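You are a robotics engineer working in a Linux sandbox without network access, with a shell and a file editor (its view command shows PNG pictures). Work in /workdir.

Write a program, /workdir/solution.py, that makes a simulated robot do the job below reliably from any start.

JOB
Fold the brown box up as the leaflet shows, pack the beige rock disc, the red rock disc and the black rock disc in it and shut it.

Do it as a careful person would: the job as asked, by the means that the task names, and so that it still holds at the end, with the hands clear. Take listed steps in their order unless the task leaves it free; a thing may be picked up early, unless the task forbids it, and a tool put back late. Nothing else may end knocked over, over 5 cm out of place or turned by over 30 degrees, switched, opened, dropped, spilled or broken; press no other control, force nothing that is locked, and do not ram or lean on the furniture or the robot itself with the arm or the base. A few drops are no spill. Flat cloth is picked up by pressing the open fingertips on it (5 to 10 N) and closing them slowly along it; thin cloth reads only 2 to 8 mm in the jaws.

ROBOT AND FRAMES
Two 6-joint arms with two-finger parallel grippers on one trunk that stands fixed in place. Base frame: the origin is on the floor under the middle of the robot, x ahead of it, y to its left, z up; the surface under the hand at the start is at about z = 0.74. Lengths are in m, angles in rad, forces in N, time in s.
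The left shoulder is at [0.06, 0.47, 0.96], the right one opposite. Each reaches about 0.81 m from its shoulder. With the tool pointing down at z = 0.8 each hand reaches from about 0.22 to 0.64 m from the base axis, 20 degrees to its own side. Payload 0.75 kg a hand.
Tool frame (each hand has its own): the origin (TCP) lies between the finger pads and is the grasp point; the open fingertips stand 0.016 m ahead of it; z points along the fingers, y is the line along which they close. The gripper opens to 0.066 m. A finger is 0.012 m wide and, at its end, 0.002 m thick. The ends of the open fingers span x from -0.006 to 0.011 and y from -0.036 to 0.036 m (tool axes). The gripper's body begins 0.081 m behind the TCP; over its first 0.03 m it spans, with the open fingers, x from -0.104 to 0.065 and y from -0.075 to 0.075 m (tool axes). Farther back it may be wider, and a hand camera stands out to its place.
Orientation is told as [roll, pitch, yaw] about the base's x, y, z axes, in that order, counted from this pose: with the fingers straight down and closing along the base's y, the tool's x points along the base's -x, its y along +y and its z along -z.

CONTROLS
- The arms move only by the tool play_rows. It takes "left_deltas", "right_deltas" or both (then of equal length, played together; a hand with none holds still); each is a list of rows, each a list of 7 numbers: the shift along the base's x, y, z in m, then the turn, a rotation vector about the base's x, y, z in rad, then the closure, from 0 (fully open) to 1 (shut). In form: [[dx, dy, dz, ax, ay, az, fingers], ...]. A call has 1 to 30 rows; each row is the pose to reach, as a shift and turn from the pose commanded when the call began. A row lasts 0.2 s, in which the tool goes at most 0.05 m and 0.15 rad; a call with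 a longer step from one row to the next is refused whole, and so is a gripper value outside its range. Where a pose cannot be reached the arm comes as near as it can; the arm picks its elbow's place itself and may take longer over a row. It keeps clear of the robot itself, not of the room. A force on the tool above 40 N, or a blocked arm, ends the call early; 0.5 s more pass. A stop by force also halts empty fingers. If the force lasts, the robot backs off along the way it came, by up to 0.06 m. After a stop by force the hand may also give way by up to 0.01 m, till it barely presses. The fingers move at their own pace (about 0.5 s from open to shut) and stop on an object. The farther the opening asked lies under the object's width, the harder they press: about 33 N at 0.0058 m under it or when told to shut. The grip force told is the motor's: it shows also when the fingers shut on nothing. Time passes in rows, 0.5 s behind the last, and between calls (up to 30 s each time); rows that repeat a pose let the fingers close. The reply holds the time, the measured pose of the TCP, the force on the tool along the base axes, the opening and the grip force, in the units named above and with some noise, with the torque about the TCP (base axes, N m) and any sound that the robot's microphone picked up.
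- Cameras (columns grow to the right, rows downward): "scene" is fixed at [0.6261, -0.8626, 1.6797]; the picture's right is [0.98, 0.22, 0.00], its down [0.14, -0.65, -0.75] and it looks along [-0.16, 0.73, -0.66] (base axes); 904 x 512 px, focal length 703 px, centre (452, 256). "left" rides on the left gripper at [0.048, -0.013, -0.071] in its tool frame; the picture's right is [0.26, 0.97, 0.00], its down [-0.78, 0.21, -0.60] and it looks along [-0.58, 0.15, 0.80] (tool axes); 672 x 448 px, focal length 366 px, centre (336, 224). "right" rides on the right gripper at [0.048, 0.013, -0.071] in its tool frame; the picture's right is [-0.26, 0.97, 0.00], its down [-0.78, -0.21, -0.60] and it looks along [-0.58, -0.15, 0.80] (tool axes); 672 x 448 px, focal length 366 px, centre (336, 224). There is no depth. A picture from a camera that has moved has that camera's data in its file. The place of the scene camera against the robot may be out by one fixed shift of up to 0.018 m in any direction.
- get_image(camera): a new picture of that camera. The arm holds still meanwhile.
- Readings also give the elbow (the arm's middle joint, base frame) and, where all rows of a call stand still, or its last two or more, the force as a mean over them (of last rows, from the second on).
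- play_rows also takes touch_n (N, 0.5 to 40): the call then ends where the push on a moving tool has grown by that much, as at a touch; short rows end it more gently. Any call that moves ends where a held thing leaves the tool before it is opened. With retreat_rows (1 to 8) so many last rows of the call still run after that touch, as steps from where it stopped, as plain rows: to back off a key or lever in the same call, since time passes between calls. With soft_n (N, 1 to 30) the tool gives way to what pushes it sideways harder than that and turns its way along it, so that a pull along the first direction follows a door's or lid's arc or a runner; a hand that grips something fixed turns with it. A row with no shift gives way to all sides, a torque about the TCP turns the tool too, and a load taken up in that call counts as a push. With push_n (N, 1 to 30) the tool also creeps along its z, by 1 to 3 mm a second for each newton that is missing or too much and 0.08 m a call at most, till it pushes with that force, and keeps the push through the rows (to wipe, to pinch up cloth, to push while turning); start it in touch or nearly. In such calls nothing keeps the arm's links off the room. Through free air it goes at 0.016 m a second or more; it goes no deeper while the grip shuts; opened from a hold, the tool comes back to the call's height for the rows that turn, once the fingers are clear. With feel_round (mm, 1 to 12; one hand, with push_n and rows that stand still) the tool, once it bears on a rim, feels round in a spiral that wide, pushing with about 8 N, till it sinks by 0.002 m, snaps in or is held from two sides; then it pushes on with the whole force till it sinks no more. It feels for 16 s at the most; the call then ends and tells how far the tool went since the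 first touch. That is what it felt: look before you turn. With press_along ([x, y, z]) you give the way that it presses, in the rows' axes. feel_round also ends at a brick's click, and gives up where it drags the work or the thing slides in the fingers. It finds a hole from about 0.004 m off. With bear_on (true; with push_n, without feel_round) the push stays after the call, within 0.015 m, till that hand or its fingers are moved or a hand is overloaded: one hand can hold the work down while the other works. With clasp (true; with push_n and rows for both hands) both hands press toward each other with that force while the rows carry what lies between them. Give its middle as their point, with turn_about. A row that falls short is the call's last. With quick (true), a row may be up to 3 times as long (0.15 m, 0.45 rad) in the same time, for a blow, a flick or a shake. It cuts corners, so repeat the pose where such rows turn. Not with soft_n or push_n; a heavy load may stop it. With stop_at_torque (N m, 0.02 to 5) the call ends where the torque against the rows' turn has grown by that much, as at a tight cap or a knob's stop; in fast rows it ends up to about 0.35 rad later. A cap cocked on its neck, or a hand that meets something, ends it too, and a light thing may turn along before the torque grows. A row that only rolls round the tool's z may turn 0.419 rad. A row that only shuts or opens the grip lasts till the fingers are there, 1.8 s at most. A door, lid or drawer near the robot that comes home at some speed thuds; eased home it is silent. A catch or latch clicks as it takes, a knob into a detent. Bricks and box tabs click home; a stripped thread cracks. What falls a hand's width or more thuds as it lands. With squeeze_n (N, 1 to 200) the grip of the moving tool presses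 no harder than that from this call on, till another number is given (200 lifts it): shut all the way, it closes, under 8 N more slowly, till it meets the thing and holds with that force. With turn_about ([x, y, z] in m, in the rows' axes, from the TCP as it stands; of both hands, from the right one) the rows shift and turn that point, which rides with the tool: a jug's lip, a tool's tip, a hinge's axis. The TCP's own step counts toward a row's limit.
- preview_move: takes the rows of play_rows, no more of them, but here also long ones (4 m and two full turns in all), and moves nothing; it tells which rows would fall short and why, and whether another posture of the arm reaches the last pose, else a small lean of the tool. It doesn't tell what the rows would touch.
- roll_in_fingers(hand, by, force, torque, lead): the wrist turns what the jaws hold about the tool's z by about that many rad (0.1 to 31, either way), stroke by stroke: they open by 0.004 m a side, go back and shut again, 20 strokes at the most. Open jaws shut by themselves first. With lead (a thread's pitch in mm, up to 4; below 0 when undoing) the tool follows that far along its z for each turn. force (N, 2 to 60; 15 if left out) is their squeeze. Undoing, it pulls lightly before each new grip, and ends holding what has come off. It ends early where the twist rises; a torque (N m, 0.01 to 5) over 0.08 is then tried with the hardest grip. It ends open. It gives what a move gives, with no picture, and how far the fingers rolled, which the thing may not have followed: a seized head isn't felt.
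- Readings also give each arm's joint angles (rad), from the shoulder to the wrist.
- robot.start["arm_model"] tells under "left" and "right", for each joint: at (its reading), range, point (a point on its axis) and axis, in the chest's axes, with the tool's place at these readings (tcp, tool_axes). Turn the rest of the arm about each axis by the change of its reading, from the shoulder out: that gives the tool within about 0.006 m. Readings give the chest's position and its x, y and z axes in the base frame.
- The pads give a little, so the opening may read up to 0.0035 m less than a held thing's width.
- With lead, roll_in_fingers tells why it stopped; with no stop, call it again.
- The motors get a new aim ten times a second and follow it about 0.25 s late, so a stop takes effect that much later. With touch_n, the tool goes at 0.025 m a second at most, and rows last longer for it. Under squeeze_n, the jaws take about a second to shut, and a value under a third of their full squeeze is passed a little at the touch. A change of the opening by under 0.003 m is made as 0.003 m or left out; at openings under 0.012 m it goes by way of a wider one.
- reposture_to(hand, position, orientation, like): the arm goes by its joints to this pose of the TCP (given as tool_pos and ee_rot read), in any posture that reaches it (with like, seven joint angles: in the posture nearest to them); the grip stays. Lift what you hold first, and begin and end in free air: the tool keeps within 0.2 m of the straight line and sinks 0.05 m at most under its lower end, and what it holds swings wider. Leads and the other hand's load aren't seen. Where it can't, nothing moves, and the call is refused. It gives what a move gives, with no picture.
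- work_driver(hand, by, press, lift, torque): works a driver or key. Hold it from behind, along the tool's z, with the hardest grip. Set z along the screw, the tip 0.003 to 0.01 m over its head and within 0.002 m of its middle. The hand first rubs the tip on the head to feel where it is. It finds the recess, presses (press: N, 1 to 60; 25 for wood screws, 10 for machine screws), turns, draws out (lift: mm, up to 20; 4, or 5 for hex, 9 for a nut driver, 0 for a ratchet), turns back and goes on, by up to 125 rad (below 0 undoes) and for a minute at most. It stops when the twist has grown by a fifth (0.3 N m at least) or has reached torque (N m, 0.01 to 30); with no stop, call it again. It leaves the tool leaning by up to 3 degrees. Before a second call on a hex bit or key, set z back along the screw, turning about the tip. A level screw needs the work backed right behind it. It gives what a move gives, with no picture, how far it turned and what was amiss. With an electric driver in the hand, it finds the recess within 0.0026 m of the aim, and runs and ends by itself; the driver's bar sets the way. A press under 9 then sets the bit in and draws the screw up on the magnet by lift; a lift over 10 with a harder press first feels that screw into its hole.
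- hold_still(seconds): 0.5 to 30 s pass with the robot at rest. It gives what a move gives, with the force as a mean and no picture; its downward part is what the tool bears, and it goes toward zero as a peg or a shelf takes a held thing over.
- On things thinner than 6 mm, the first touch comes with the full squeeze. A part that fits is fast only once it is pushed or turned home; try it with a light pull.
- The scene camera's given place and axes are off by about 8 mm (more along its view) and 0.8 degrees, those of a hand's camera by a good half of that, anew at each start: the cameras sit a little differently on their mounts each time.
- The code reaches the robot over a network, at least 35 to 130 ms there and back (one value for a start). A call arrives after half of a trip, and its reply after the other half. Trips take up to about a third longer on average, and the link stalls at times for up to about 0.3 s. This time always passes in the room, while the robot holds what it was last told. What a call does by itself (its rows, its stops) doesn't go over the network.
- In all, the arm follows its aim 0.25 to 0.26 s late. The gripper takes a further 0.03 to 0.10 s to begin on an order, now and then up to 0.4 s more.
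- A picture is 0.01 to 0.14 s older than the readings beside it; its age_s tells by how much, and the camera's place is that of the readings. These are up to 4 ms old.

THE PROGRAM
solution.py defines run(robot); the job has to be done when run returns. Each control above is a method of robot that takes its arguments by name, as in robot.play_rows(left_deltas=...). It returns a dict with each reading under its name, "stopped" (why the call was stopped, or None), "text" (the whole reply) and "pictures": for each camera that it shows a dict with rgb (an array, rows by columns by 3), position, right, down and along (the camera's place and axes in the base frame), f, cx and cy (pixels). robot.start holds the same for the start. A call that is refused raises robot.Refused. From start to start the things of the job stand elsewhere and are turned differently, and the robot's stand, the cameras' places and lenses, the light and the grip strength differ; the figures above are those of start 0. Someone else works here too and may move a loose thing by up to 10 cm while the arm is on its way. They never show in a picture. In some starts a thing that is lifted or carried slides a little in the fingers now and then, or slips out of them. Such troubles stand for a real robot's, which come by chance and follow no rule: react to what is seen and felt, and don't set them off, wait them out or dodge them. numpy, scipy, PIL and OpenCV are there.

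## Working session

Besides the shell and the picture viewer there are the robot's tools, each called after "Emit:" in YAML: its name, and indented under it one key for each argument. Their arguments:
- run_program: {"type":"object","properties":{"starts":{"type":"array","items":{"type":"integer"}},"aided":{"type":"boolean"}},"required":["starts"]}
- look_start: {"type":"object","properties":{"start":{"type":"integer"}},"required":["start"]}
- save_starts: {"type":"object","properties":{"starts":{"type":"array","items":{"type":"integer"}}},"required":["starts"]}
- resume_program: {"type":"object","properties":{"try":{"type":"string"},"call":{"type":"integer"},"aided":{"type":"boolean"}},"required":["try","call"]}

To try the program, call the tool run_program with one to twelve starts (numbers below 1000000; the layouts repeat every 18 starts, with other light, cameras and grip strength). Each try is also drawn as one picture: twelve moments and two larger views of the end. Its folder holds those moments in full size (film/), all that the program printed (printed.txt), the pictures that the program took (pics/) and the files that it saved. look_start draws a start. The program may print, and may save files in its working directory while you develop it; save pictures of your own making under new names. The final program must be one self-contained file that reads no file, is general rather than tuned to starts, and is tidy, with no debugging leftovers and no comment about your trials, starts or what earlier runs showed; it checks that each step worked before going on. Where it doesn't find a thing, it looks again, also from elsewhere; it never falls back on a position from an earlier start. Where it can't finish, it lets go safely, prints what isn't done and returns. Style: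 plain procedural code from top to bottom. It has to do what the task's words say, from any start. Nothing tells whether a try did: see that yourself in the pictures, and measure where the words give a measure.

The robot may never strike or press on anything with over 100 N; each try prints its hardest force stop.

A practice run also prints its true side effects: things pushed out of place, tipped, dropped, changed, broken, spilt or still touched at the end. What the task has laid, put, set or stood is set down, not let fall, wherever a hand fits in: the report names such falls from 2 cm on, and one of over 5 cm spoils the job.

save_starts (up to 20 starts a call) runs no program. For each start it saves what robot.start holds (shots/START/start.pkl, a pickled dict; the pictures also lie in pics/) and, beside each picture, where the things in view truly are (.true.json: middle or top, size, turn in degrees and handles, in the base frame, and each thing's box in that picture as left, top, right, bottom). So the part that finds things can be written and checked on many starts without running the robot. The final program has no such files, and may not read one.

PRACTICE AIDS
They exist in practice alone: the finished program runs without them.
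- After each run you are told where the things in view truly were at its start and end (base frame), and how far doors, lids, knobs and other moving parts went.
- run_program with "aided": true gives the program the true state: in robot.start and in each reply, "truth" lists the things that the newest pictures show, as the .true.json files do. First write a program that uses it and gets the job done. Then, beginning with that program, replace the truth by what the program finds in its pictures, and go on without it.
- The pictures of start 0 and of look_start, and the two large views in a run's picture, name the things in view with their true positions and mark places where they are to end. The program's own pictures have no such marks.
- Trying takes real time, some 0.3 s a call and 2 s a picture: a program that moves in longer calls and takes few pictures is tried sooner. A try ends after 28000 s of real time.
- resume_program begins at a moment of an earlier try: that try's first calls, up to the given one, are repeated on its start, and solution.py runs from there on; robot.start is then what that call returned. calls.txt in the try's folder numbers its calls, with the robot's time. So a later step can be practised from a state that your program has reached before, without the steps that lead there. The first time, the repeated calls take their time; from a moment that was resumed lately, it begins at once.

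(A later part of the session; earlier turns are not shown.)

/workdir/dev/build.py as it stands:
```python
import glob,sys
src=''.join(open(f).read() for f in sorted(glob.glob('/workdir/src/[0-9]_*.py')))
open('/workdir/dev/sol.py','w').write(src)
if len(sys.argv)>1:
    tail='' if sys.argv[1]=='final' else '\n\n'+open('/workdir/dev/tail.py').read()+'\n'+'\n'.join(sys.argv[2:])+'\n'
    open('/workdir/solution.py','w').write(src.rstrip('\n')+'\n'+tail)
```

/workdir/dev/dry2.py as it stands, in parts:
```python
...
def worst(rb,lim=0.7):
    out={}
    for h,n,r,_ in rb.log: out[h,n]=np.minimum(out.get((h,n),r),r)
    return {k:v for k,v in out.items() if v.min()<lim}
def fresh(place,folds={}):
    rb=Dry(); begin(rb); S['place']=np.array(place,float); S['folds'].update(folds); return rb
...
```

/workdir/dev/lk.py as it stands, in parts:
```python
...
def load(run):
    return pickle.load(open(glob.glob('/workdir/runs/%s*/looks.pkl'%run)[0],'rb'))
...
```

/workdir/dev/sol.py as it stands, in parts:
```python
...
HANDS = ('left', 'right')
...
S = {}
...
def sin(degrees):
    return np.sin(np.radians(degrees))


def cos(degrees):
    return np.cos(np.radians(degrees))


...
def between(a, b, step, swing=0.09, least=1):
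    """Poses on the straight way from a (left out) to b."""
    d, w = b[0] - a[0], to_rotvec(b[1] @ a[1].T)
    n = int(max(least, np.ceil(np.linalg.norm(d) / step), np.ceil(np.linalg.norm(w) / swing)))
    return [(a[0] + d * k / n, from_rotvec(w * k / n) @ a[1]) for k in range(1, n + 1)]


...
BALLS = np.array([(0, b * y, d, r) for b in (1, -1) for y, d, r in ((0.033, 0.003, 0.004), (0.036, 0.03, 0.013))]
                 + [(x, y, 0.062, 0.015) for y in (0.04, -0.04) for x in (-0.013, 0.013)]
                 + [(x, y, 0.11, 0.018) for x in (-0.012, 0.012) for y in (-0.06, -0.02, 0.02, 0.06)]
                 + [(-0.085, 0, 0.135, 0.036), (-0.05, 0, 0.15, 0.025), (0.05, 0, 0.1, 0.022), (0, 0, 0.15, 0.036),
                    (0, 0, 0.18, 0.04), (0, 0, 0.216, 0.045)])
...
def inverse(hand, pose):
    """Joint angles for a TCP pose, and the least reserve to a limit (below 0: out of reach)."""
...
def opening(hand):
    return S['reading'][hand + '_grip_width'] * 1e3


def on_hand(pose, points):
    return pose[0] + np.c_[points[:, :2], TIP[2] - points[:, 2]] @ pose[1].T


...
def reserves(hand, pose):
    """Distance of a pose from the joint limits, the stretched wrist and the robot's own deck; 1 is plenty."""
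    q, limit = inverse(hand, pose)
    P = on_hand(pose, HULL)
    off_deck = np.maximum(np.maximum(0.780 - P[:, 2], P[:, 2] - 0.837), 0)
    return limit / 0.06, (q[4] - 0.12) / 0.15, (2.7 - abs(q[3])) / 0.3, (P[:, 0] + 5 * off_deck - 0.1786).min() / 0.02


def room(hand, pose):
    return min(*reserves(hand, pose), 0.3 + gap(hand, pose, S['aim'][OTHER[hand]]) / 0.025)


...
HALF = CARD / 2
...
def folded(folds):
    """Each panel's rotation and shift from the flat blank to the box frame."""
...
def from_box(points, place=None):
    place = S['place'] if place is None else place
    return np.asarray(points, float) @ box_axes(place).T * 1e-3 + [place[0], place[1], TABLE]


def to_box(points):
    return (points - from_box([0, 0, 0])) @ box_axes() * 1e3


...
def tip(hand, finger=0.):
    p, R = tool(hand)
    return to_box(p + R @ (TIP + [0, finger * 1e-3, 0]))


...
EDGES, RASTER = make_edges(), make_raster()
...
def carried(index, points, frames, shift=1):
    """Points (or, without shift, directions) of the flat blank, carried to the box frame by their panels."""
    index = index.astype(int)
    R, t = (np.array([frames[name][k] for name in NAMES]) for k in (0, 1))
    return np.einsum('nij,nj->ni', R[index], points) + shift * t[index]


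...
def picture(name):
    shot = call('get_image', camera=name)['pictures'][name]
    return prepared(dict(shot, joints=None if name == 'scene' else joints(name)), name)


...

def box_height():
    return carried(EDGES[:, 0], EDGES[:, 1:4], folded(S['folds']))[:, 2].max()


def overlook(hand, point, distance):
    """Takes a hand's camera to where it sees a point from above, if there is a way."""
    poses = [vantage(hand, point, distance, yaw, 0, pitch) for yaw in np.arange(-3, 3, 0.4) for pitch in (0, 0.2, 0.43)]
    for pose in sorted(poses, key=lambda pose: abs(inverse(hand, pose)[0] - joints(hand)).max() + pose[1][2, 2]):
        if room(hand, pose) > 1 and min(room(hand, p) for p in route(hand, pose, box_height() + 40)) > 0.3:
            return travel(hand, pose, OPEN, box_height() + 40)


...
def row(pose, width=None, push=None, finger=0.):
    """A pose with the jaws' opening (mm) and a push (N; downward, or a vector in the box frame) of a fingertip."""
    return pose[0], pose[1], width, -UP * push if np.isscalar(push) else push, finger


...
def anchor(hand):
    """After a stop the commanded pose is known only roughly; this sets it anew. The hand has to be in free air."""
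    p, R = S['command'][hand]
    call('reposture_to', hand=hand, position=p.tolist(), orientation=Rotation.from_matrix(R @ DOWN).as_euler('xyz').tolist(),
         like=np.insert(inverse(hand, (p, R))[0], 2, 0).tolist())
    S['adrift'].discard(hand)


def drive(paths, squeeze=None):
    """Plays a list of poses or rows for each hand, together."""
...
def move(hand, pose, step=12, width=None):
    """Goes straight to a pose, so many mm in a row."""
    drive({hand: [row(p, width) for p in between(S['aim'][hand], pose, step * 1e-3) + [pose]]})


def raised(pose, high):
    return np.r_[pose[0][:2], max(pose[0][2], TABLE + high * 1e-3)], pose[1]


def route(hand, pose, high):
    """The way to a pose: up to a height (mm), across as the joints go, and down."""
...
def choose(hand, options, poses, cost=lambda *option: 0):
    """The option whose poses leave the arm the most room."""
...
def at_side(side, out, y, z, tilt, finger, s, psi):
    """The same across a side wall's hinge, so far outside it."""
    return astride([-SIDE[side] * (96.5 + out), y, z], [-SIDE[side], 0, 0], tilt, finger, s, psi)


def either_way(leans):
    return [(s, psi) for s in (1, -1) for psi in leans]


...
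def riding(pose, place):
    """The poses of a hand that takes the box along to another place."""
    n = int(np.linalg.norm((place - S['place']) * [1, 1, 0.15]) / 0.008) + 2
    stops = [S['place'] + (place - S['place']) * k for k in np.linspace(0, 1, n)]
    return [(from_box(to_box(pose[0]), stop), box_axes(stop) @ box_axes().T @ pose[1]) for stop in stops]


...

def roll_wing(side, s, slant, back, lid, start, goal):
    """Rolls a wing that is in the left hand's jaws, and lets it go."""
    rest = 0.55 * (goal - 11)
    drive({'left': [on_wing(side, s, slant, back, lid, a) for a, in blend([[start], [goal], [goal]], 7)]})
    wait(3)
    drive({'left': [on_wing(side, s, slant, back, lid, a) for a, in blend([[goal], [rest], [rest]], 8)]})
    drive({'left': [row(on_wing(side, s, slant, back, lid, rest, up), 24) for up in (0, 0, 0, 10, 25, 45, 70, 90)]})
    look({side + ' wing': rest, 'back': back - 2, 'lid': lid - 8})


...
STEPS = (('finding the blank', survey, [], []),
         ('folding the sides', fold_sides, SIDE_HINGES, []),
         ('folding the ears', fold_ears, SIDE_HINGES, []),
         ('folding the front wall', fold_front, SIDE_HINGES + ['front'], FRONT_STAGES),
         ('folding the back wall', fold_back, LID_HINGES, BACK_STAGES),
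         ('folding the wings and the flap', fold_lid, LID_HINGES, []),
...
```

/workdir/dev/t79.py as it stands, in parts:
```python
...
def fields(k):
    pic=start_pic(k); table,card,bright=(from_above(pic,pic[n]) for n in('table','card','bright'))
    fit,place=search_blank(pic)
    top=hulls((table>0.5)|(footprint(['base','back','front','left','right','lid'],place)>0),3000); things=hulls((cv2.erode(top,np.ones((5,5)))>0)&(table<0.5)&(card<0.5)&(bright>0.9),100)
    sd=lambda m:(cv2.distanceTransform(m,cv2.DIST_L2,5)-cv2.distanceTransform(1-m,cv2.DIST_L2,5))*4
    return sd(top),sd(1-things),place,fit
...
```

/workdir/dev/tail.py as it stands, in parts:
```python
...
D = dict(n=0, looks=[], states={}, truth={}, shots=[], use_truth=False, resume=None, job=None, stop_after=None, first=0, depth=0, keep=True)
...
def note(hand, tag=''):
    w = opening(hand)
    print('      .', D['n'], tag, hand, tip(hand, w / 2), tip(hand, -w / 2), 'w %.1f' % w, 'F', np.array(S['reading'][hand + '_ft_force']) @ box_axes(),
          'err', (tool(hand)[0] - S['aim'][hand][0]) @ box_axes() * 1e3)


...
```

View /workdir/runs/109_start32/film.png

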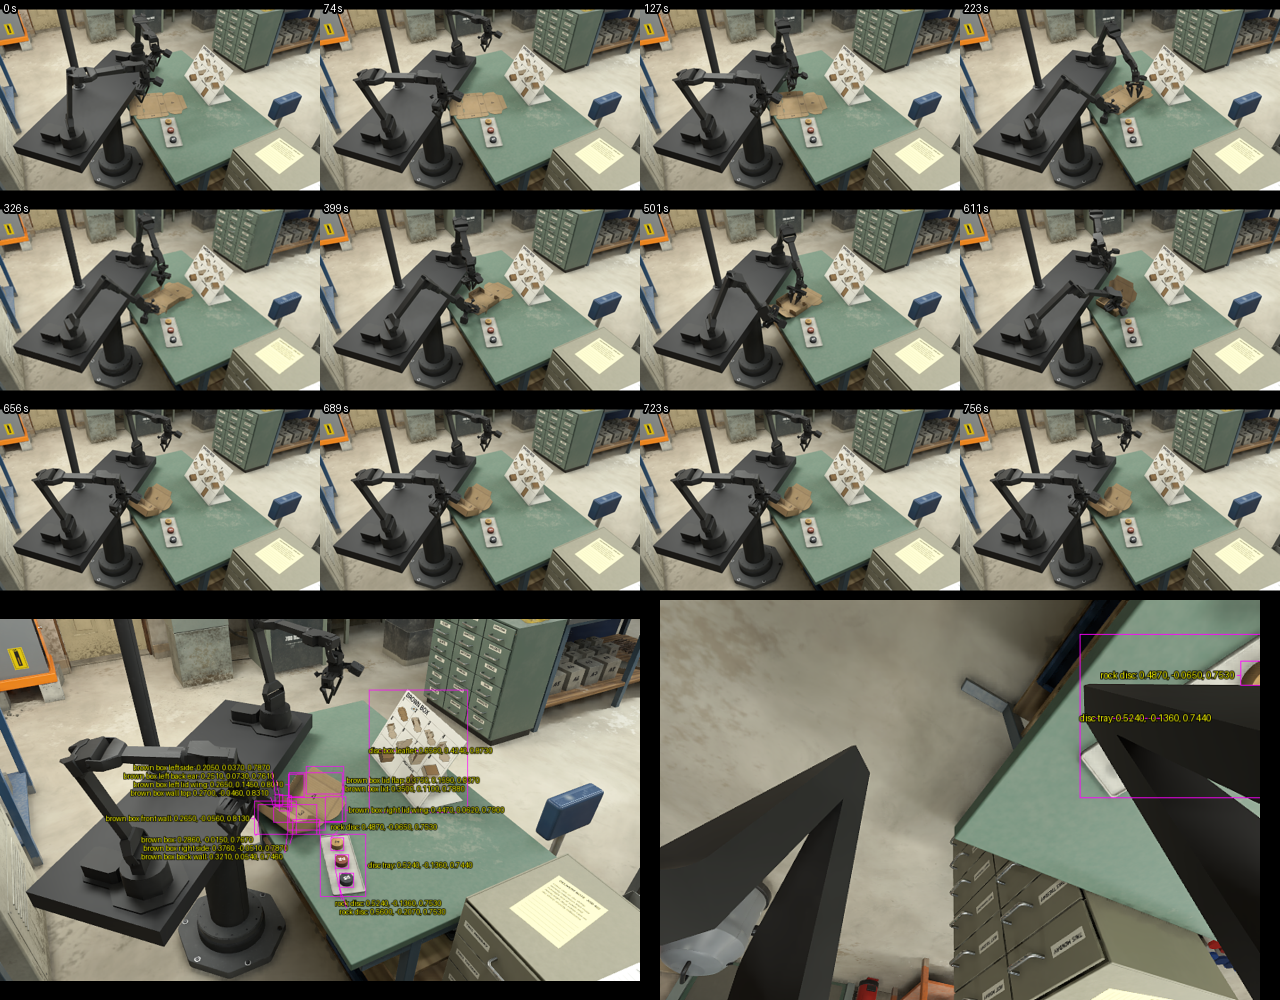

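```bash
cd /workdir && python3 - <<'EOF'
import cv2,numpy as np
P='runs/109_start32/pics/'
a=[cv2.resize(cv2.imread(P+n)[170:350,310:560],None,fx=2.6,fy=2.6,interpolation=cv2.INTER_CUBIC) for n in ('341_scene.png','355_scene.png')]
b=[cv2.resize(cv2.imread(P+n),(650,433)) for n in ('340_left.png','359_left.png')]
cv2.imwrite('v.png',np.vstack([np.hstack(a),np.hstack(b)]))
EOF
python3 - <<'EOF'
import sys; sys.path.insert(0,'/workdir/dev')
from lk import *
for L in load('109_start32')[-7:]:
    print(L['n'],L['place']*[1e3,1e3,57.3],{k:round(v) for k,v in L['folds'].items()})
st=pickle.load(open('/workdir/runs/109_start32/states.pkl','rb'))
for n in (308,312,317):
    S.clear(); S.update(st[n]); print(n,S['place']*[1e3,1e3,57.3],{h:(tip(h),opening(h),S['width'][h],(S['aim'][h][0]*1e3)) for h in HANDS},S['adrift'])
EOF
```

```text
295 [327.2  61.2 -24.9] {'front': 90, 'inner': 86, 'top': 94, 'right': 91, 'right back ear': 87, 'left wing': 67, 'flap': -1, 'back': 44, 'left': 92, 'left back ear': 89, 'lid': 29}
303 [331.   61.  -27.1] {'front': 90, 'inner': 86, 'top': 94, 'flap': -1, 'right': 91, 'left wing': 91, 'right back ear': 87, 'back': 42, 'lid': 31, 'left': 92, 'left back ear': 89}
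306 [331.   62.4 -27.3] {'top': 93, 'front': 89, 'inner': 86, 'flap': -1, 'right': 91, 'left wing': 91, 'lid': 31, 'right back ear': 87, 'left': 92, 'back': 42, 'left back ear': 89}
308 [331.   62.4 -27.3] {'top': 93, 'front': 89, 'inner': 86, 'flap': -1, 'right': 91, 'left wing': 91, 'lid': 31, 'right back ear': 87, 'left': 92, 'back': 42, 'left back ear': 89}
330 [285.8 -14.6 -27.3] {'flap': 1, 'left wing': 90, 'lid': 30, 'top': 93, 'front': 89, 'inner': 86, 'right': 91, 'right wing': 0, 'left back ear': 89, 'back': 37, 'left': 92, 'right back ear': 86}
341 [286.  -14.6 -27.5] {'flap': 1, 'left wing': 90, 'lid': 30, 'top': 93, 'front': 89, 'inner': 86, 'right wing': 0, 'left back ear': 89, 'right': 91, 'back': 37, 'left': 92, 'right back ear': 86}
352 [286.2 -14.8 -27.1] {'flap': 1, 'left wing': 90, 'lid': 30, 'top': 93, 'front': 89, 'inner': 86, 'right wing': 0, 'left back ear': 89, 'right': 91, 'back': 37, 'left': 92, 'right back ear': 86}
308 [331.1  64.  -27.4] {'left': (array([-70.8, 117.9, 191.3]), 51.9, 52, array([326.2, 202.7, 946.7])), 'right': (array([ 16. , -62.1,  76. ]), 30.4, 30, array([329.4,  -2.4, 835. ]))} {'right', 'left'}
312 [331.1  64.  -27.4] {'left': (array([-69.5, 117.7, 193.2]), 51.9, 52, array([326.2, 202.7, 946.7])), 'right': (array([ 199.4, -396.9,  295.2]), 65.9, 66.0, array([ 330., -380., 1050.]))} {'left'}
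317 [331.1  64.  -27.4] {'left': (array([-97. ,   0. ,  22.6]), 0.0, 0, array([249.2, 115.7, 777.3])), 'right': (array([ 198.9, -397.4,  295.5]), 65.9, 66.0, array([ 330., -380., 1050.]))} set()
```

View /workdir/v.png

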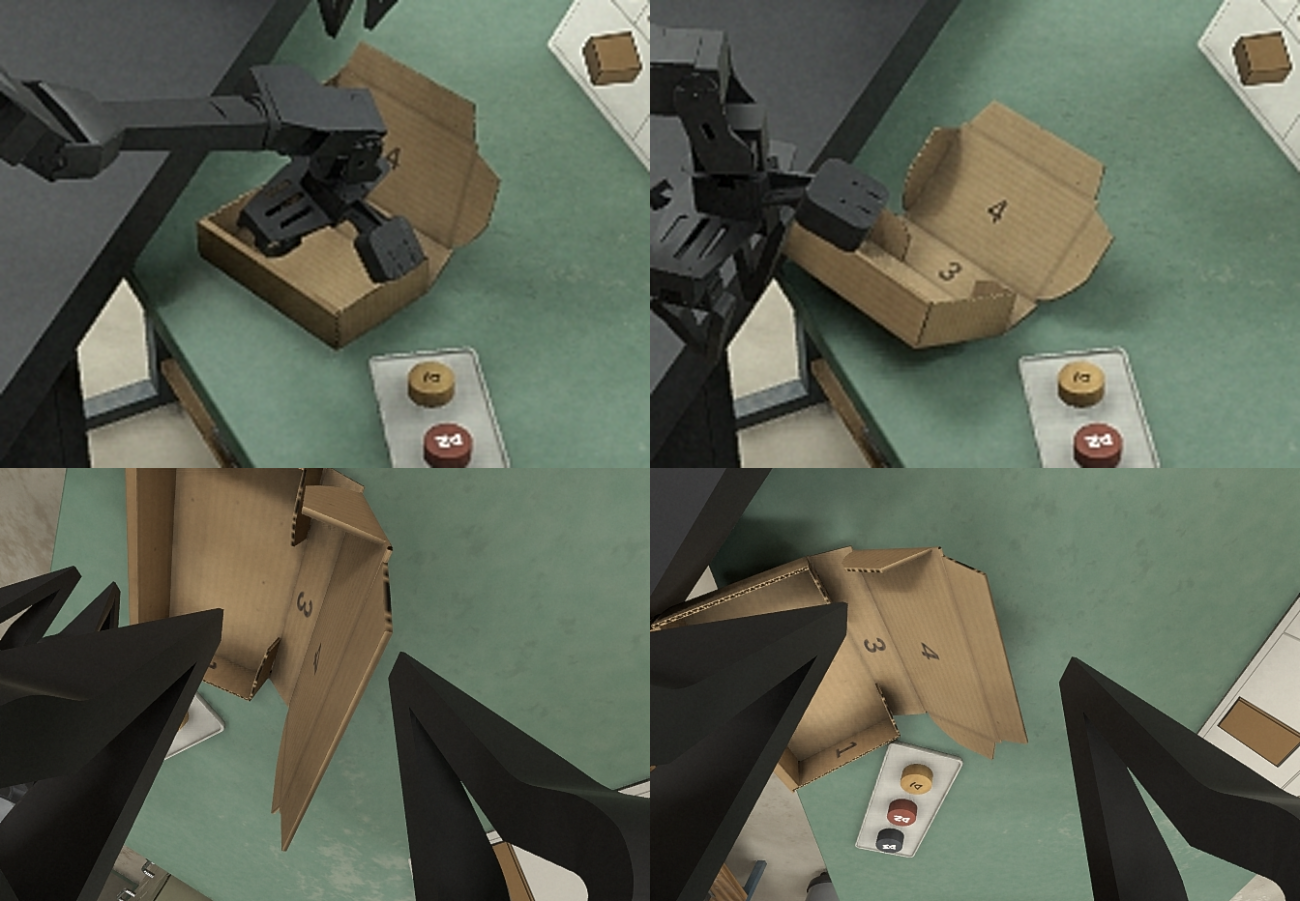

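```bash
cd /workdir && cat dev/x1.py; echo ------; cat dev/x1a.py; echo -----; cat dev/sheet.py; grep -n -B3 -A12 "fold_lid" runs/105_start18/printed.txt | cut -c1-180
```

```text
_drive=drive
def drive(paths,squeeze=None):
    _drive(paths,squeeze)
    who=traceback.extract_stack()[-2].name
    if D.get('verbose') and who in D['verbose']:
        for h in paths: note(h,'%s ff %.1f'%(who,S['reading'][h+'_finger_force']))
        if who in D.get('snap',()):
            for c in D.get('cams',('left',)): picture(c)
------
D['resume']=('090_start24',442)
def job():
    S['loose']=LID_HINGES; S['folds'].update({'left': 90, 'right': 90, 'left front ear': 90, 'right front ear': 90, 'front': 89, 'top': 94, 'inner': 85})
    look()
    D['verbose']=('tuck_flap','reach_lid','shut'); D['snap']=D['verbose']; D['cams']=('right',)
    shut()
D['job']=job
-----
import sys,glob,cv2,numpy as np
run=glob.glob('/workdir/runs/%s*'%sys.argv[1])[0]; cam=sys.argv[2]; cols=int(sys.argv[3]); box=eval(sys.argv[4]); k=float(sys.argv[5]); sel=eval(sys.argv[6]) if len(sys.argv)>6 else slice(None)
T=[]
for f in sorted(glob.glob(run+'/pics/*_%s.png'%cam))[sel]:
    im=cv2.imread(f)[box[1]:box[3],box[0]:box[2]]; im=cv2.resize(im,None,fx=k,fy=k,interpolation=cv2.INTER_CUBIC); cv2.putText(im,f.split('/')[-1][:3],(3,15),0,0.5,(0,255,255)); T.append(im)
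T+=[T[0]*0]*(-len(T)%cols)
cv2.imwrite('/workdir/v.png',np.vstack([np.hstack(T[i:i+cols]) for i in range(0,len(T),cols)]))
79-    328 look moved [ 4.7 -1.4 -3. ] err [-2.9  0.1 -0.2] left wing 89, back 38, lid 30 cpu 0.7
80-    331 look moved [0.7 3.  0.3] err [-2.8  0.3 -0.2] top 93(-3) cpu 0.4
81-    333 look moved [-0.   0.1 -0. ] err [-2.9  0.4 -0.2]  cpu 0.4
82:333 t=679 fold_lid()
83-335 t=684 carry([0.315, 0.095, -26.002],)
84-      grip left 1.9 [-1.5 -1.   0.2]
85-    342 look moved [-25.2 -48.8  -0.8] err [-2.8  0.2 -0.3] left 90, lid 27, back 36 cpu 2.8 [0.51, 0.94, 0.95]
86-343 t=695 carry([0.315, 0.095, -26.002],)
87-      grip left 1.9 [-0.3 -0.4  1.1]
88-    351 look moved [ 1.   1.2 -0.9] err [-2.6  1.1 -0.3]  cpu 0.4
89-353 t=724 hold('right', (30, 4), [(112, 31)], 64, 20)
90-358 t=733 take_wing('right',)
91-      grip left 1.9 [-0.  -2.8 -2.8]
92-    369 look moved [-0.2 -1.8  0.1] err [-2.7  0.3 -0.2] back 38, right wing 61, flap -5 cpu 1.2
93-369 t=755 tuck_wing('right', 168)
94-    374 look moved [-0.1 -0.1  0.2] err [-2.5  0.9 -0.4] back 35, right wing 91 cpu 0.7
```

```bash
cd /workdir && cat > dev/x4a.py <<'EOF'
D['resume']=('109_start32',312)
def job():
    def pose(side, s, psi, r=21):
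        angle = S['folds'][side]
        return at_side(side, r * cos(angle), 0, HALF + 1 + r * sin(angle), angle - 90, 0, s, psi)
    place=np.array([0.315,0.095,np.radians(-26)])
    way = choose('left', [(side, *way) for side in HANDS if S['folds'][side] > 50 for way in either_way(range(-30, 31, 10))],
                 lambda *way: [pose(*way, 60)] + riding(pose(*way), place)[::2],
                 lambda side, s, psi: 0.02 * abs(psi) + (side == 'right'))
    print(way); picture('scene')
    move('left', raised(S['aim']['left'], 90), 25); anchor('left'); picture('scene')
    R=route('left',pose(*way,60),90); print(len(R))
    for k in range(0,len(R),3):
        drive({'left':[row(p,30) for p in R[k:k+3]]}); note('left'); print(to_box(on_hand(S['aim']['left'],BALLS[16:17]))); picture('scene')
D['job']=job
EOF
python3 dev/build.py dev "$(cat dev/x4a.py)"
```

```text
(no output)
```

Emit:
resume_program:
  try: "109_start32"
  call: 312
  aided: true

```text
start 32: the program ran to its end; ended at 646 s after 14 calls; force stops 0; side effects: disc box flap is still touched; picture: runs/110_start32/film.png
truly, at the start (base frame, m): brown box middle [0.313, 0.075, 0.741], turned -62.0 degrees; rock disc middle [0.487, -0.065, 0.753], turned -168.0 degrees; brown box inside top [0.314, 0.076, 0.743], turned -62.0 degrees; rock disc middle [0.524, -0.136, 0.753], turned -153.0 degrees; rock disc middle [0.56, -0.207, 0.753], turned -138.0 degrees; brown box back wall middle [0.386, 0.114, 0.741], turned to -0.0 degrees (shut 90.0, open 0.0); brown box left side middle [0.257, 0.179, 0.741], turned to 0.0 degrees (shut 90.0, open 0.0); brown box left back ear middle [0.33, 0.218, 0.741], turned to 0.0 degrees (shut 90.0, open 0.0); brown box right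 front ear middle [0.294, -0.069, 0.741], turned to -0.0 degrees (shut 90.0, open 0.0); brown box lid middle [0.455, 0.151, 0.741], turned to -0.0 degrees (shut 90.0, open 0.0); brown box front wall middle [0.24, 0.036, 0.741], turned to -0.0 degrees (shut 90.0, open 0.0); brown box left lid wing middle [0.407, 0.248, 0.741], turned to 0.0 degrees (shut 90.0, open 0.0); disc tray middle [0.524, -0.136, 0.744], turned -153.0 degrees; brown box right side middle [0.369, -0.029, 0.741], turned to 0.0 degrees (shut 90.0, open 0.0); brown box left front ear middle [0.182, 0.139, 0.741], turned to -0.0 degrees (shut 90.0, open 0.0); brown box wall top middle [0.218, 0.024, 0.741], turned to -0.0 degrees (shut 90.0, open 0.0)
truly, at the end (base frame, m): brown box middle [0.34, 0.02, 0.753], turned -10.0 degrees; rock disc middle [0.487, -0.065, 0.753], turned -168.0 degrees; rock disc middle [0.524, -0.136, 0.753], turned -153.0 degrees; rock disc middle [0.56, -0.207, 0.753], turned -138.0 degrees; brown box left lid wing middle [0.27, 0.151, 0.82], turned to 90.9 degrees (shut 90.0, open 0.0); brown box left back ear middle [0.28, 0.093, 0.762], turned to 89.3 degrees (shut 90.0, open 0.0); brown box left side middle [0.246, 0.041, 0.775], turned to 91.6 degrees (shut 90.0, open 0.0); brown box lid middle [0.362, 0.147, 0.809], turned to 30.5 degrees (shut 90.0, open 0.0); brown box back wall middle [0.353, 0.098, 0.751], turned to 38.2 degrees (shut 90.0, open 0.0); brown box lid flap middle [0.369, 0.186, 0.871], turned to -1.2 degrees (shut 90.0, open 0.0); brown box wall top middle [0.331, -0.028, 0.807], turned to 93.0 degrees (shut 90.0, open 0.0); brown box front wall middle [0.33, -0.036, 0.787], turned to 89.3 degrees (shut 90.0, open 0.0); brown box right back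 ear middle [0.421, 0.069, 0.762], turned to 87.2 degrees (shut 90.0, open 0.0); brown box right side middle [0.435, 0.007, 0.775], turned to 90.9 degrees (shut 90.0, open 0.0); brown box right lid wing middle [0.468, 0.13, 0.811], turned to 0.3 degrees (shut 90.0, open 0.0); disc tray middle [0.524, -0.136, 0.744], turned -153.0 degrees
truly, parts that move: brown box back wall turns from 90 (shut) to 0 (open) degrees: -0 at the start, -0.2 to 44.2 on the way, 38.2 at the end; brown box left side turns from 90 (shut) to 0 (open) degrees: 0 at the start, 0 to 153.5 on the way, 91.6 at the end; brown box left back ear turns from 90 (shut) to 0 (open) degrees: 0 at the start, -48.1 to 152.1 on the way, 89.3 at the end; brown box right front ear turns from 90 (shut) to 0 (open) degrees: -0 at the start, -54.6 to 144.5 on the way, 89.6 at the end; brown box lid turns from 90 (shut) to 0 (open) degrees: -0 at the start, -0 to 60.9 on the way, 30.5 at the end; brown box front wall turns from 90 (shut) to 0 (open) degrees: -0 at the start, -1.8 to 90.9 on the way, 89.3 at the end; brown box left lid wing turns from 90 (shut) to 0 (open) degrees: 0 at the start, -0.8 to 165 on the way, 90.9 at the end; brown box right side turns from 90 (shut) to 0 (open) degrees: 0 at the start, 0 to 155.9 on the way, 90.9 at the end
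('left', 1, 20)
15
      . 317  left [-73.3 107.  168.6] [-64.7  79.5 177.2] w 30.0 F [ 1.7 -0.7  2.7] err [ 1.8 -0.7  0.7]
[[ 12.4 157.4 294.7]]
      . 319  left [-82.   72.7 140.6] [-63.6  50.4 148.4] w 30.0 F [2.3 0.5 2.6] err [ 1.4 -0.3  1. ]
[[ -5.7 156.3 254.6]]
      . 321  left [-92.8  38.9 113.5] [-66.8  24.8 118.8] w 30.0 F [1.1 0.  2. ] err [ 1.6 -0.9  1.5]
[[-38.  149.8 216.5]]
      . 323  left [-103.8    8.5   87.3] [-74.    4.8  88.9] w 30.0 F [1.3 0.9 4.6] err [ 3.2 -0.8  2.4]
[[-80.8 135.6 182.8]]
      . 325  left [-110.3   -1.9   63.5] [-80.3  -1.9  63.6] w 30.0 F [0.7 0.2 3.4] err [ 1.1 -1.8  1.2]
[[-96.5 128.9 159.1]]
END calls 326 t 646.2
```

```bash
cd /workdir/dev && cat > t98.py <<'EOF'
from lk import *
def clearance(pose):
    card, body = carried(EDGES[:, 0], EDGES[:, 1:4], folded(S['folds'])), BALLS[BALLS[:, 2] > 0.05]
    return (np.linalg.norm(to_box(on_hand(pose, body))[:, None] - card, axis=2) - body[:, 3:] * 1e3).min()
def pose(side, s, psi, r=21,y=0):
    angle = S['folds'][side]
    return at_side(side, r * cos(angle), y, HALF + 1 + r * sin(angle), angle - 90, 0, s, psi)
for run,n in (('109_start32',312),('105_start18',335),('105_start18',343)):
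    st=pickle.load(open(f'/workdir/runs/{run}/states.pkl','rb')); S.clear(); S.update(st[n]); print(run,S['place']*[1e3,1e3,57.3])
    place=np.array([0.315,0.095,np.radians(-26)])
    for side in HANDS:
      for s in (1,-1):
        for psi in range(-30,31,10):
            P=[pose(side,s,psi,60)]+riding(pose(side,s,psi),place)[::2]
            print(side,s,psi,'room %.2f'%min(room('left',p) for p in P),np.min([reserves('left',p) for p in P],0),'clear',np.array([clearance(pose(side,s,psi,r)) for r in (21,60,100,140)]), 'q6 %.1f'%inverse('left',P[0])[0][5])
    break
EOF
python3 t98.py
```

```text
109_start32 [331.1  64.  -27.4]
left 1 -30 room -1.88 [ 7.5  7.4  7.8 -1.9] clear [ 16.4  53.2  92.6 118.3] q6 2.5
left 1 -20 room -0.56 [ 8.8  6.2  8.1 -0.6] clear [ 26.4  61.6  91.1 111.2] q6 2.5
left 1 -10 room -0.01 [10.8  5.   8.4 -0. ] clear [ 13.3  48.9  74.7 103.3] q6 2.3
left 1 0 room 0.26 [12.   4.   9.   0.3] clear [-7.  23.6 49.4 82.9] q6 2.2
left 1 10 room 0.59 [12.6  3.1  8.1  0.6] clear [-25.4  -1.4  24.1  59.3] q6 1.9
left 1 20 room 0.96 [12.8  2.7  6.8  1. ] clear [-27.1 -20.    0.5  35.8] q6 1.6
left 1 30 room 0.85 [12.5  3.   5.5  0.8] clear [-20.7 -17.5 -13.9  13.7] q6 1.3
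left -1 -30 room -1.99 [ 7.9  7.5  7.8 -2. ] clear [ 11.4  49.3  89.  120.7] q6 -0.6
left -1 -20 room -0.68 [ 9.5  6.3  8.1 -0.7] clear [ 21.6  58.   92.2 114.2] q6 -0.7
left -1 -10 room -0.14 [10.9  5.1  8.4 -0.1] clear [ 31.6  48.9  77.5 106.8] q6 -0.8
left -1 0 room 0.13 [11.9  4.   9.   0.1] clear [14.8 30.7 62.  95. ] q6 -0.9
left -1 10 room 0.59 [12.6  3.1  8.1  0.6] clear [-3.6 12.1 46.  76.4] q6 -1.2
left -1 20 room 0.83 [12.8  2.7  6.9  0.8] clear [-16.9  -6.3  29.8  57.8] q6 -1.5
left -1 30 room 0.73 [12.6  3.   5.6  0.7] clear [ -5.6 -15.1  13.7  39.7] q6 -1.9
right 1 -30 room 4.95 [4.9 5.6 6.9 9.4] clear [-2.8  8.4 22.3 39.7] q6 -1.6
right 1 -20 room 4.84 [4.8 5.7 7.6 9.5] clear [13.1 24.4 38.9 57.8] q6 -1.4
right 1 -10 room 4.28 [4.3 6.2 8.4 9.2] clear [30.7 42.  56.8 76.4] q6 -1.3
right 1 0 room 3.18 [3.2 6.9 9.  8.8] clear [41.3 60.7 75.5 95. ] q6 -1.1
right 1 10 room 1.34 [1.3 7.9 8.5 8.5] clear [ 31.6  66.2  94.4 113.2] q6 -1.1
right 1 20 room -2.11 [-2.1  9.1  8.   8. ] clear [ 21.6  58.   97.1 130.6] q6 -1.1
right 1 30 room -3.82 [-3.8 10.7  7.5  6.7] clear [ 11.4  49.3  89.  128.8] q6 -1.1
right -1 -30 room 4.93 [4.9 5.5 6.9 9.5] clear [-20.8 -17.5 -13.9  13.7] q6 1.5
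right -1 -20 room 4.89 [4.9 5.7 7.6 9.6] clear [-27.1 -20.    0.5  35.8] q6 1.7
right -1 -10 room 4.40 [4.4 6.1 8.4 9.2] clear [-19.5  -1.4  24.1  59.3] q6 1.9
right -1 0 room 3.40 [3.4 6.9 9.  8.9] clear [ 7.3 23.6 49.4 82.9] q6 2.0
right -1 10 room 1.71 [1.7 7.9 8.5 8.6] clear [ 35.2  50.5  74.7 106.1] q6 2.1
right -1 20 room -2.05 [-2.1  9.   8.   8.1] clear [ 26.4  61.6  99.6 128.3] q6 2.1
right -1 30 room -3.37 [-3.4 10.5  7.5  6.8] clear [ 16.4  53.2  92.6 132.3] q6 2.1
```

```bash
cd /workdir/dev && cat dry3.py
```

```text
from dry2 import *
import sol
F=pickle.load(open('/workdir/dev/fields.pkl','rb')); L=pickle.load(open('/workdir/dev/lay.pkl','rb'))
def look(expected={},free=True,others=()):
    S['folds'].update(expected)
    if free and OVER: sol.overlook('left', from_box([0, 0.7 * max(box_height() - 50, 0), 0]), 0.22 + 0.0008 * box_height())
sol.look=look; sol.picture=lambda n:None; sol.map_table=lambda p:None
def spot(pic,c): 
    return None if c in S['packed'] else np.r_[L[K]['discs'][('beige','red','black').index(c)][:2],0.744]
sol.spot_disc=spot
_drag=sol.drag
def drag(p): print('drag',S['place']*PLACE_UNITS,p*PLACE_UNITS,end=' '); _drag(p)
sol.drag=drag
OVER='over' in sys.argv
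for K in [int(a) for a in sys.argv[1:] if a.isdigit()] or range(18):
    rb=fresh(L[K]['box']); S['top']=(F[K][0]>0).astype('u1'); S['things']=(F[K][1]<0).astype('u1'); print(K,end=' '); out=[]
    for title,step,_ in STEPS[1:]:
        S['thingr']=40 if step is pack else 8.5
        try: step()
        except Trouble as e: out.append('    TROUBLE %s %s'%(title,e)); break
        finally: out+=['    %s %s'%(k,v) for k,v in worst(rb,0.3).items()]; rb.log=[]
        if step in(fold_sides,fold_ears,fold_front,fold_lid): print(S['place']*PLACE_UNITS,end=' ')
    print('sim',round(rb.t),'calls',rb.n); print('\n'.join(out),end='\n'*bool(out))
```

```bash
cd /workdir/dev && cat dry2.py
```

```text
"""runs the program against a stand-in robot that follows its aims exactly"""
import sys,pickle,time; sys.path.insert(0,'/workdir/dev')
import sol; from sol import *
np.set_printoptions(precision=2,suppress=True,linewidth=220)
class Refused(Exception): pass
class Dry:
    Refused=Refused
    def __init__(s):
        s.t=0; s.n=0; s.low=9; s.log=[]
        s.start={h+'_joint angles':list(np.insert(inverse(h,PARK[h])[0],2,0)) for h in HANDS}
    def reply(s):
        r=dict(stopped=None,text='',t=s.t); s.n+=1
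        for h in HANDS:
            r[h+'_joint angles']=list(np.insert(inverse(h,S['aim'][h])[0],2,0)); r[h+'_ft_force']=[0,0,20]
            r[h+'_grip_width']=max(S['width'][h],S.get('thing',2.6) if h=='left' else S.get('thingr',8.5))*1e-3
        if S['width']['right']==8: r['text']='heard: click, click'
        return r
    def play_rows(s,**k):
        s.t+=0.2*len(k.get('left_deltas') or k['right_deltas'])+0.5; return s.reply()
    def hold_still(s,seconds): s.t+=seconds; return s.reply()
    def reposture_to(s,**k): return s.reply()
_cf=sol.command_for
def command_for(hand,pose,push=None,finger=0.):
    r=np.r_[reserves(hand,pose),gap(hand,pose,S['aim'][OTHER[hand]])/0.025+0.3]; rb=S['robot']
    f=sys._getframe(1); names=[]
    while f and len(names)<6: names.append(f.f_code.co_name); f=f.f_back
    names=[n for n in names if n not in('drive','move','<listcomp>','trim','press','grip','lift','front_stroke')]
    rb.log.append((hand,'/'.join(names[:2]),r,pose)); return _cf(hand,pose,push,finger)
sol.command_for=command_for
def worst(rb,lim=0.7):
    out={}
    for h,n,r,_ in rb.log: out[h,n]=np.minimum(out.get((h,n),r),r)
    return {k:v for k,v in out.items() if v.min()<lim}
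def fresh(place,folds={}):
    rb=Dry(); begin(rb); S['place']=np.array(place,float); S['folds'].update(folds); return rb
if __name__=='__main__':
    L=pickle.load(open('/workdir/dev/lay.pkl','rb'))
    rb=fresh(L[int(sys.argv[1])]['box'])
    for title,step in STEPS[1:]:
        t=time.time(); S['thingr']=40 if step is pack else 8.5; step(); print(title,'sim',round(rb.t),'calls',rb.n,'cpu',round(time.time()-t,1))
        for k,v in worst(rb).items(): print('    ',k,v)
        rb.log=[]
```

```bash
cd /workdir && python3 - <<'EOF'
p='src/4_look.py'; s=open(p).read()
s=s.replace('''def box_height():
    return carried(EDGES[:, 0], EDGES[:, 1:4], folded(S['folds']))[:, 2].max()
''','''def card_points():
    return carried(EDGES[:, 0], EDGES[:, 1:4], folded(S['folds']))


def box_height():
    return card_points()[:, 2].max()


def clearance(poses, behind=0.05):
    """The least free space (mm) between the box and those parts of a hand that lie so far behind its fingertips."""
    card, balls = card_points(), BALLS[BALLS[:, 2] > behind]
    return min((np.linalg.norm(to_box(on_hand(pose, balls))[:, None] - card, axis=2) - balls[:, 3:] * 1e3).min() for pose in poses)
''')
open(p,'w').write(s)
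p='src/6_fold.py'; s=open(p).read()
s=s.replace('''                 lambda side, s, psi: 0.02 * abs(psi) + (side == 'right'))
    travel('left', pose(*way, 60), 30)
''','''                 lambda side, s, psi: 0.02 * abs(psi) + (side == 'right') + 0.2 * max(15 - clearance([pose(side, s, psi)]), 0))
    travel('left', pose(*way, 60), 30)
''')
open(p,'w').write(s)
EOF
python3 dev/build.py; cd dev; cat > dry4.py <<'EOF'
from dry2 import *
import sol
F=pickle.load(open('/workdir/dev/fields.pkl','rb')); L=pickle.load(open('/workdir/dev/lay.pkl','rb'))
REST={'roll_wing':{'back':42,'lid':29},'tuck_wing':{}}
def look(expected={},free=True,others=()):
    S['folds'].update(expected)
    if free and OVER: sol.overlook('left', from_box([0, 0.7 * max(box_height() - 50, 0), 0]), 0.22 + 0.0008 * box_height())
sol.look=look; sol.picture=lambda n:None; sol.map_table=lambda p:None
def spot(pic,c): 
    return None if c in S['packed'] else np.r_[L[K]['discs'][('beige','red','black').index(c)][:2],0.744]
sol.spot_disc=spot
_travel=sol.travel; _drive=sol.drive; LOG={}; INT=[]
def drive(paths,squeeze=None):
    if INT:
        (h,path),=paths.items(); fine=[S['aim'][h]]
        for p in path: fine+=between(fine[-1],p[:2],0.012)
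        key=(h,INT[-1]); v=np.array([clearance(fine),clearance(fine,0),clearance(fine[:1],0),clearance(fine[-1:],0),clearance(fine[-1:])])
        if v[1]<10: LOG.setdefault(key,[]).append((K,v))
    _drive(paths,squeeze)
def travel(*a,**k):
    f=sys._getframe(1); INT.append(f.f_code.co_name+'/'+f.f_back.f_code.co_name+'/'+f.f_back.f_back.f_code.co_name); _travel(*a,**k); INT.pop()
sol.travel=travel; sol.drive=drive
OVER='over' in sys.argv
for K in [int(a) for a in sys.argv[1:] if a.isdigit()] or range(18):
    rb=fresh(L[K]['box']); S['top']=(F[K][0]>0).astype('u1'); S['things']=(F[K][1]<0).astype('u1'); out=[]
    for title,step,*_ in STEPS[1:]:
        S['thingr']=40 if step is pack else 8.5
        try: step()
        except Trouble as e: out.append('    TROUBLE %s %s'%(title,e)); INT.clear(); break
        finally: out+=['    %s %s'%(k,v) for k,v in worst(rb,0.2).items()]; rb.log=[]
    print(K,'sim',round(rb.t),'calls',rb.n); print('\n'.join(out),end='\n'*bool(out))
np.set_printoptions(precision=0)
for key,v in LOG.items():
    w=min(v,key=lambda kv:kv[1][1]); print(key,len(v),'worst',w,'body',round(min(x[1][0] for x in v)))
EOF
(python3 dry4.py > a.log &  python3 dry4.py over > b.log; wait); cat a.log; echo; cat b.log
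```

```text
Traceback (most recent call last):
  File "/workdir/dev/dry4.py", line 28, in <module>
    try: step()
         ~~~~^^
  File "/workdir/dev/sol.py", line 1282, in fold_front
    travel('right', front_jaws(-57, 58, 0, 0)[:2], 0, 60)
    ~~~~~~^^^^^^^^^^^^^^^^^^^^^^^^^^^^^^^^^^^^^^^^^^^^^^^
  File "/workdir/dev/dry4.py", line 21, in travel
    f=sys._getframe(1); INT.append(f.f_code.co_name+'/'+f.f_back.f_code.co_name+'/'+f.f_back.f_back.f_code.co_name); _travel(*a,**k); INT.pop()
                                                                                    ^^^^^^^^^^^^^^^^^^^^^^
AttributeError: 'NoneType' object has no attribute 'f_code'
Traceback (most recent call last):
  File "/workdir/dev/dry4.py", line 28, in <module>
    try: step()
         ~~~~^^
  File "/workdir/dev/sol.py", line 1282, in fold_front
    travel('right', front_jaws(-57, 58, 0, 0)[:2], 0, 60)
    ~~~~~~^^^^^^^^^^^^^^^^^^^^^^^^^^^^^^^^^^^^^^^^^^^^^^^
  File "/workdir/dev/dry4.py", line 21, in travel
    f=sys._getframe(1); INT.append(f.f_code.co_name+'/'+f.f_back.f_code.co_name+'/'+f.f_back.f_back.f_code.co_name); _travel(*a,**k); INT.pop()
                                                                                    ^^^^^^^^^^^^^^^^^^^^^^
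AttributeError: 'NoneType' object has no attribute 'f_code'
```

```bash
cd /workdir/dev && python3 - <<'EOF'
s=open('dry4.py').read()
s=s.replace("f=sys._getframe(1); INT.append(f.f_code.co_name+'/'+f.f_back.f_code.co_name+'/'+f.f_back.f_back.f_code.co_name);","INT.append('/'.join(f.name for f in __import__('traceback').extract_stack()[-2:0:-1][:3]));")
open('dry4.py','w').write(s)
EOF
(python3 dry4.py > a.log &  python3 dry4.py over > b.log; wait); grep -v "^[0-9]* sim" a.log; echo; grep -v "^[0-9]* sim" b.log
```

```text
('left', 'bite_side/stand_side/fold_sides') 36 worst (17, array([ 45.,   5., 258.,   5.,  45.])) body 45
('right', 'hold/pin_blank/stand_side') 18 worst (17, array([ 28.,  10., 447.,  10.,  28.])) body 28
('left', 'crease_side/fold_sides') 36 worst (3, array([45.,  7., 41.,  7., 45.])) body 45
('left', 'hold/hold_floor/raise_front') 18 worst (6, array([ 9.,  9., 56.,  9.,  9.])) body 9
('right', 'hold/fold_lid') 18 worst (0, array([ 4.,  4., 45.,  4.,  4.])) body 4
('left', 'carry/settle/fold_lid') 1 worst (6, array([14., -2., 20., 35., 41.])) body 14

('left', 'bite_side/stand_side/fold_sides') 36 worst (17, array([ 45.,   5., 258.,   5.,  45.])) body 45
('right', 'hold/pin_blank/stand_side') 18 worst (17, array([ 28.,  10., 447.,  10.,  28.])) body 28
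('left', 'crease_side/fold_sides') 36 worst (2, array([ 45.,   7., 123.,   7.,  45.])) body 45
('left', 'hold/hold_floor/raise_front') 18 worst (6, array([  9.,   9., 105.,   9.,   9.])) body 9
('right', 'hold/fold_lid') 18 worst (0, array([ 4.,  4., 45.,  4.,  4.])) body 4
```

```bash
cd /workdir && python3 - <<'EOF'
p='src/6_fold.py'; s=open(p).read()
s=s.replace("    travel('left', pose(*way, 60), 30)\n","    travel('left', pose(*way, 60), 30, max(box_height() + 35, 90))\n")
open(p,'w').write(s)
EOF
python3 dev/build.py; (cd dev; python3 dry4.py > a.log &) ; grep -n -B3 -A6 ">>.*force\|Trouble" runs/109_start141/printed.txt | cut -c1-220; python3 - <<'EOF'
import sys; sys.path.insert(0,'/workdir/dev')
from lk import *
last=None
for L in load('109_start141'):
    d=L.get('discs')
    if d:
        d=(np.array(d)[:,:2]*1e3).round().tolist(); d=sorted(set(map(tuple,d)))
        if d!=last: print(L['n'],L['by'],d); last=d
EOF
```

```text
10-61 t=103 bite_side('left',)
11-    72 look moved [ 0.1 -0.3  0. ] err [ 0.9 -3.4  0.1] left 38 cpu 0.6
12-72 t=122 bite_side('left',)
13:      >> 79 play_rows stopped in row 3 (left hand): the force on the tool passed its limit at 51 N (the readings are from after the stop); the commanded pose is now the measured one []
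14:Trouble while folding the sides: stopped in row 3 (left hand): the force on the tool passed its limit at 51 N (the readings are from after the stop); the commanded pose is now the measured one
15-79 t=134 withdraw()
16-    92 look moved [ 1.9 -0.9 -1.1] err [ 1.1 -3.5 -0.1]  cpu 0.4
17-92 t=152 fold_sides()
18-94 t=152 overlook('left', [0.332, 0.175, 0.74], np.float64(0.24200445127971537))
19-    97 look moved [ 0.1 -0.3  0. ] err [ 1.2 -3.7 -0.1]  cpu 1.4
20-98 t=156 hold('right', (100, -75), [(140, 30), (120, 30), (100, 35), (140, 20), (120, 20), (105, 45)], 44, 14)
42 take_up [(469.0, -59.0), (503.0, -132.0), (538.0, -204.0)]
92 take_up [(469.0, -59.0), (503.0, -132.0), (538.0, -204.0), (675.0, 469.0)]
112 bite_side [(469.0, -59.0), (503.0, -132.0), (538.0, -204.0)]
414 pack_disc [(278.0, 135.0), (482.0, -87.0), (503.0, -132.0)]
426 pack_disc [(280.0, 136.0), (362.0, 93.0), (486.0, -87.0)]
438 pack_disc [(281.0, 137.0), (316.0, 109.0), (317.0, 109.0), (366.0, 94.0)]
444 take_up [(276.0, 141.0), (321.0, 112.0), (369.0, 93.0)]
466 shut [(324.0, 118.0)]
```

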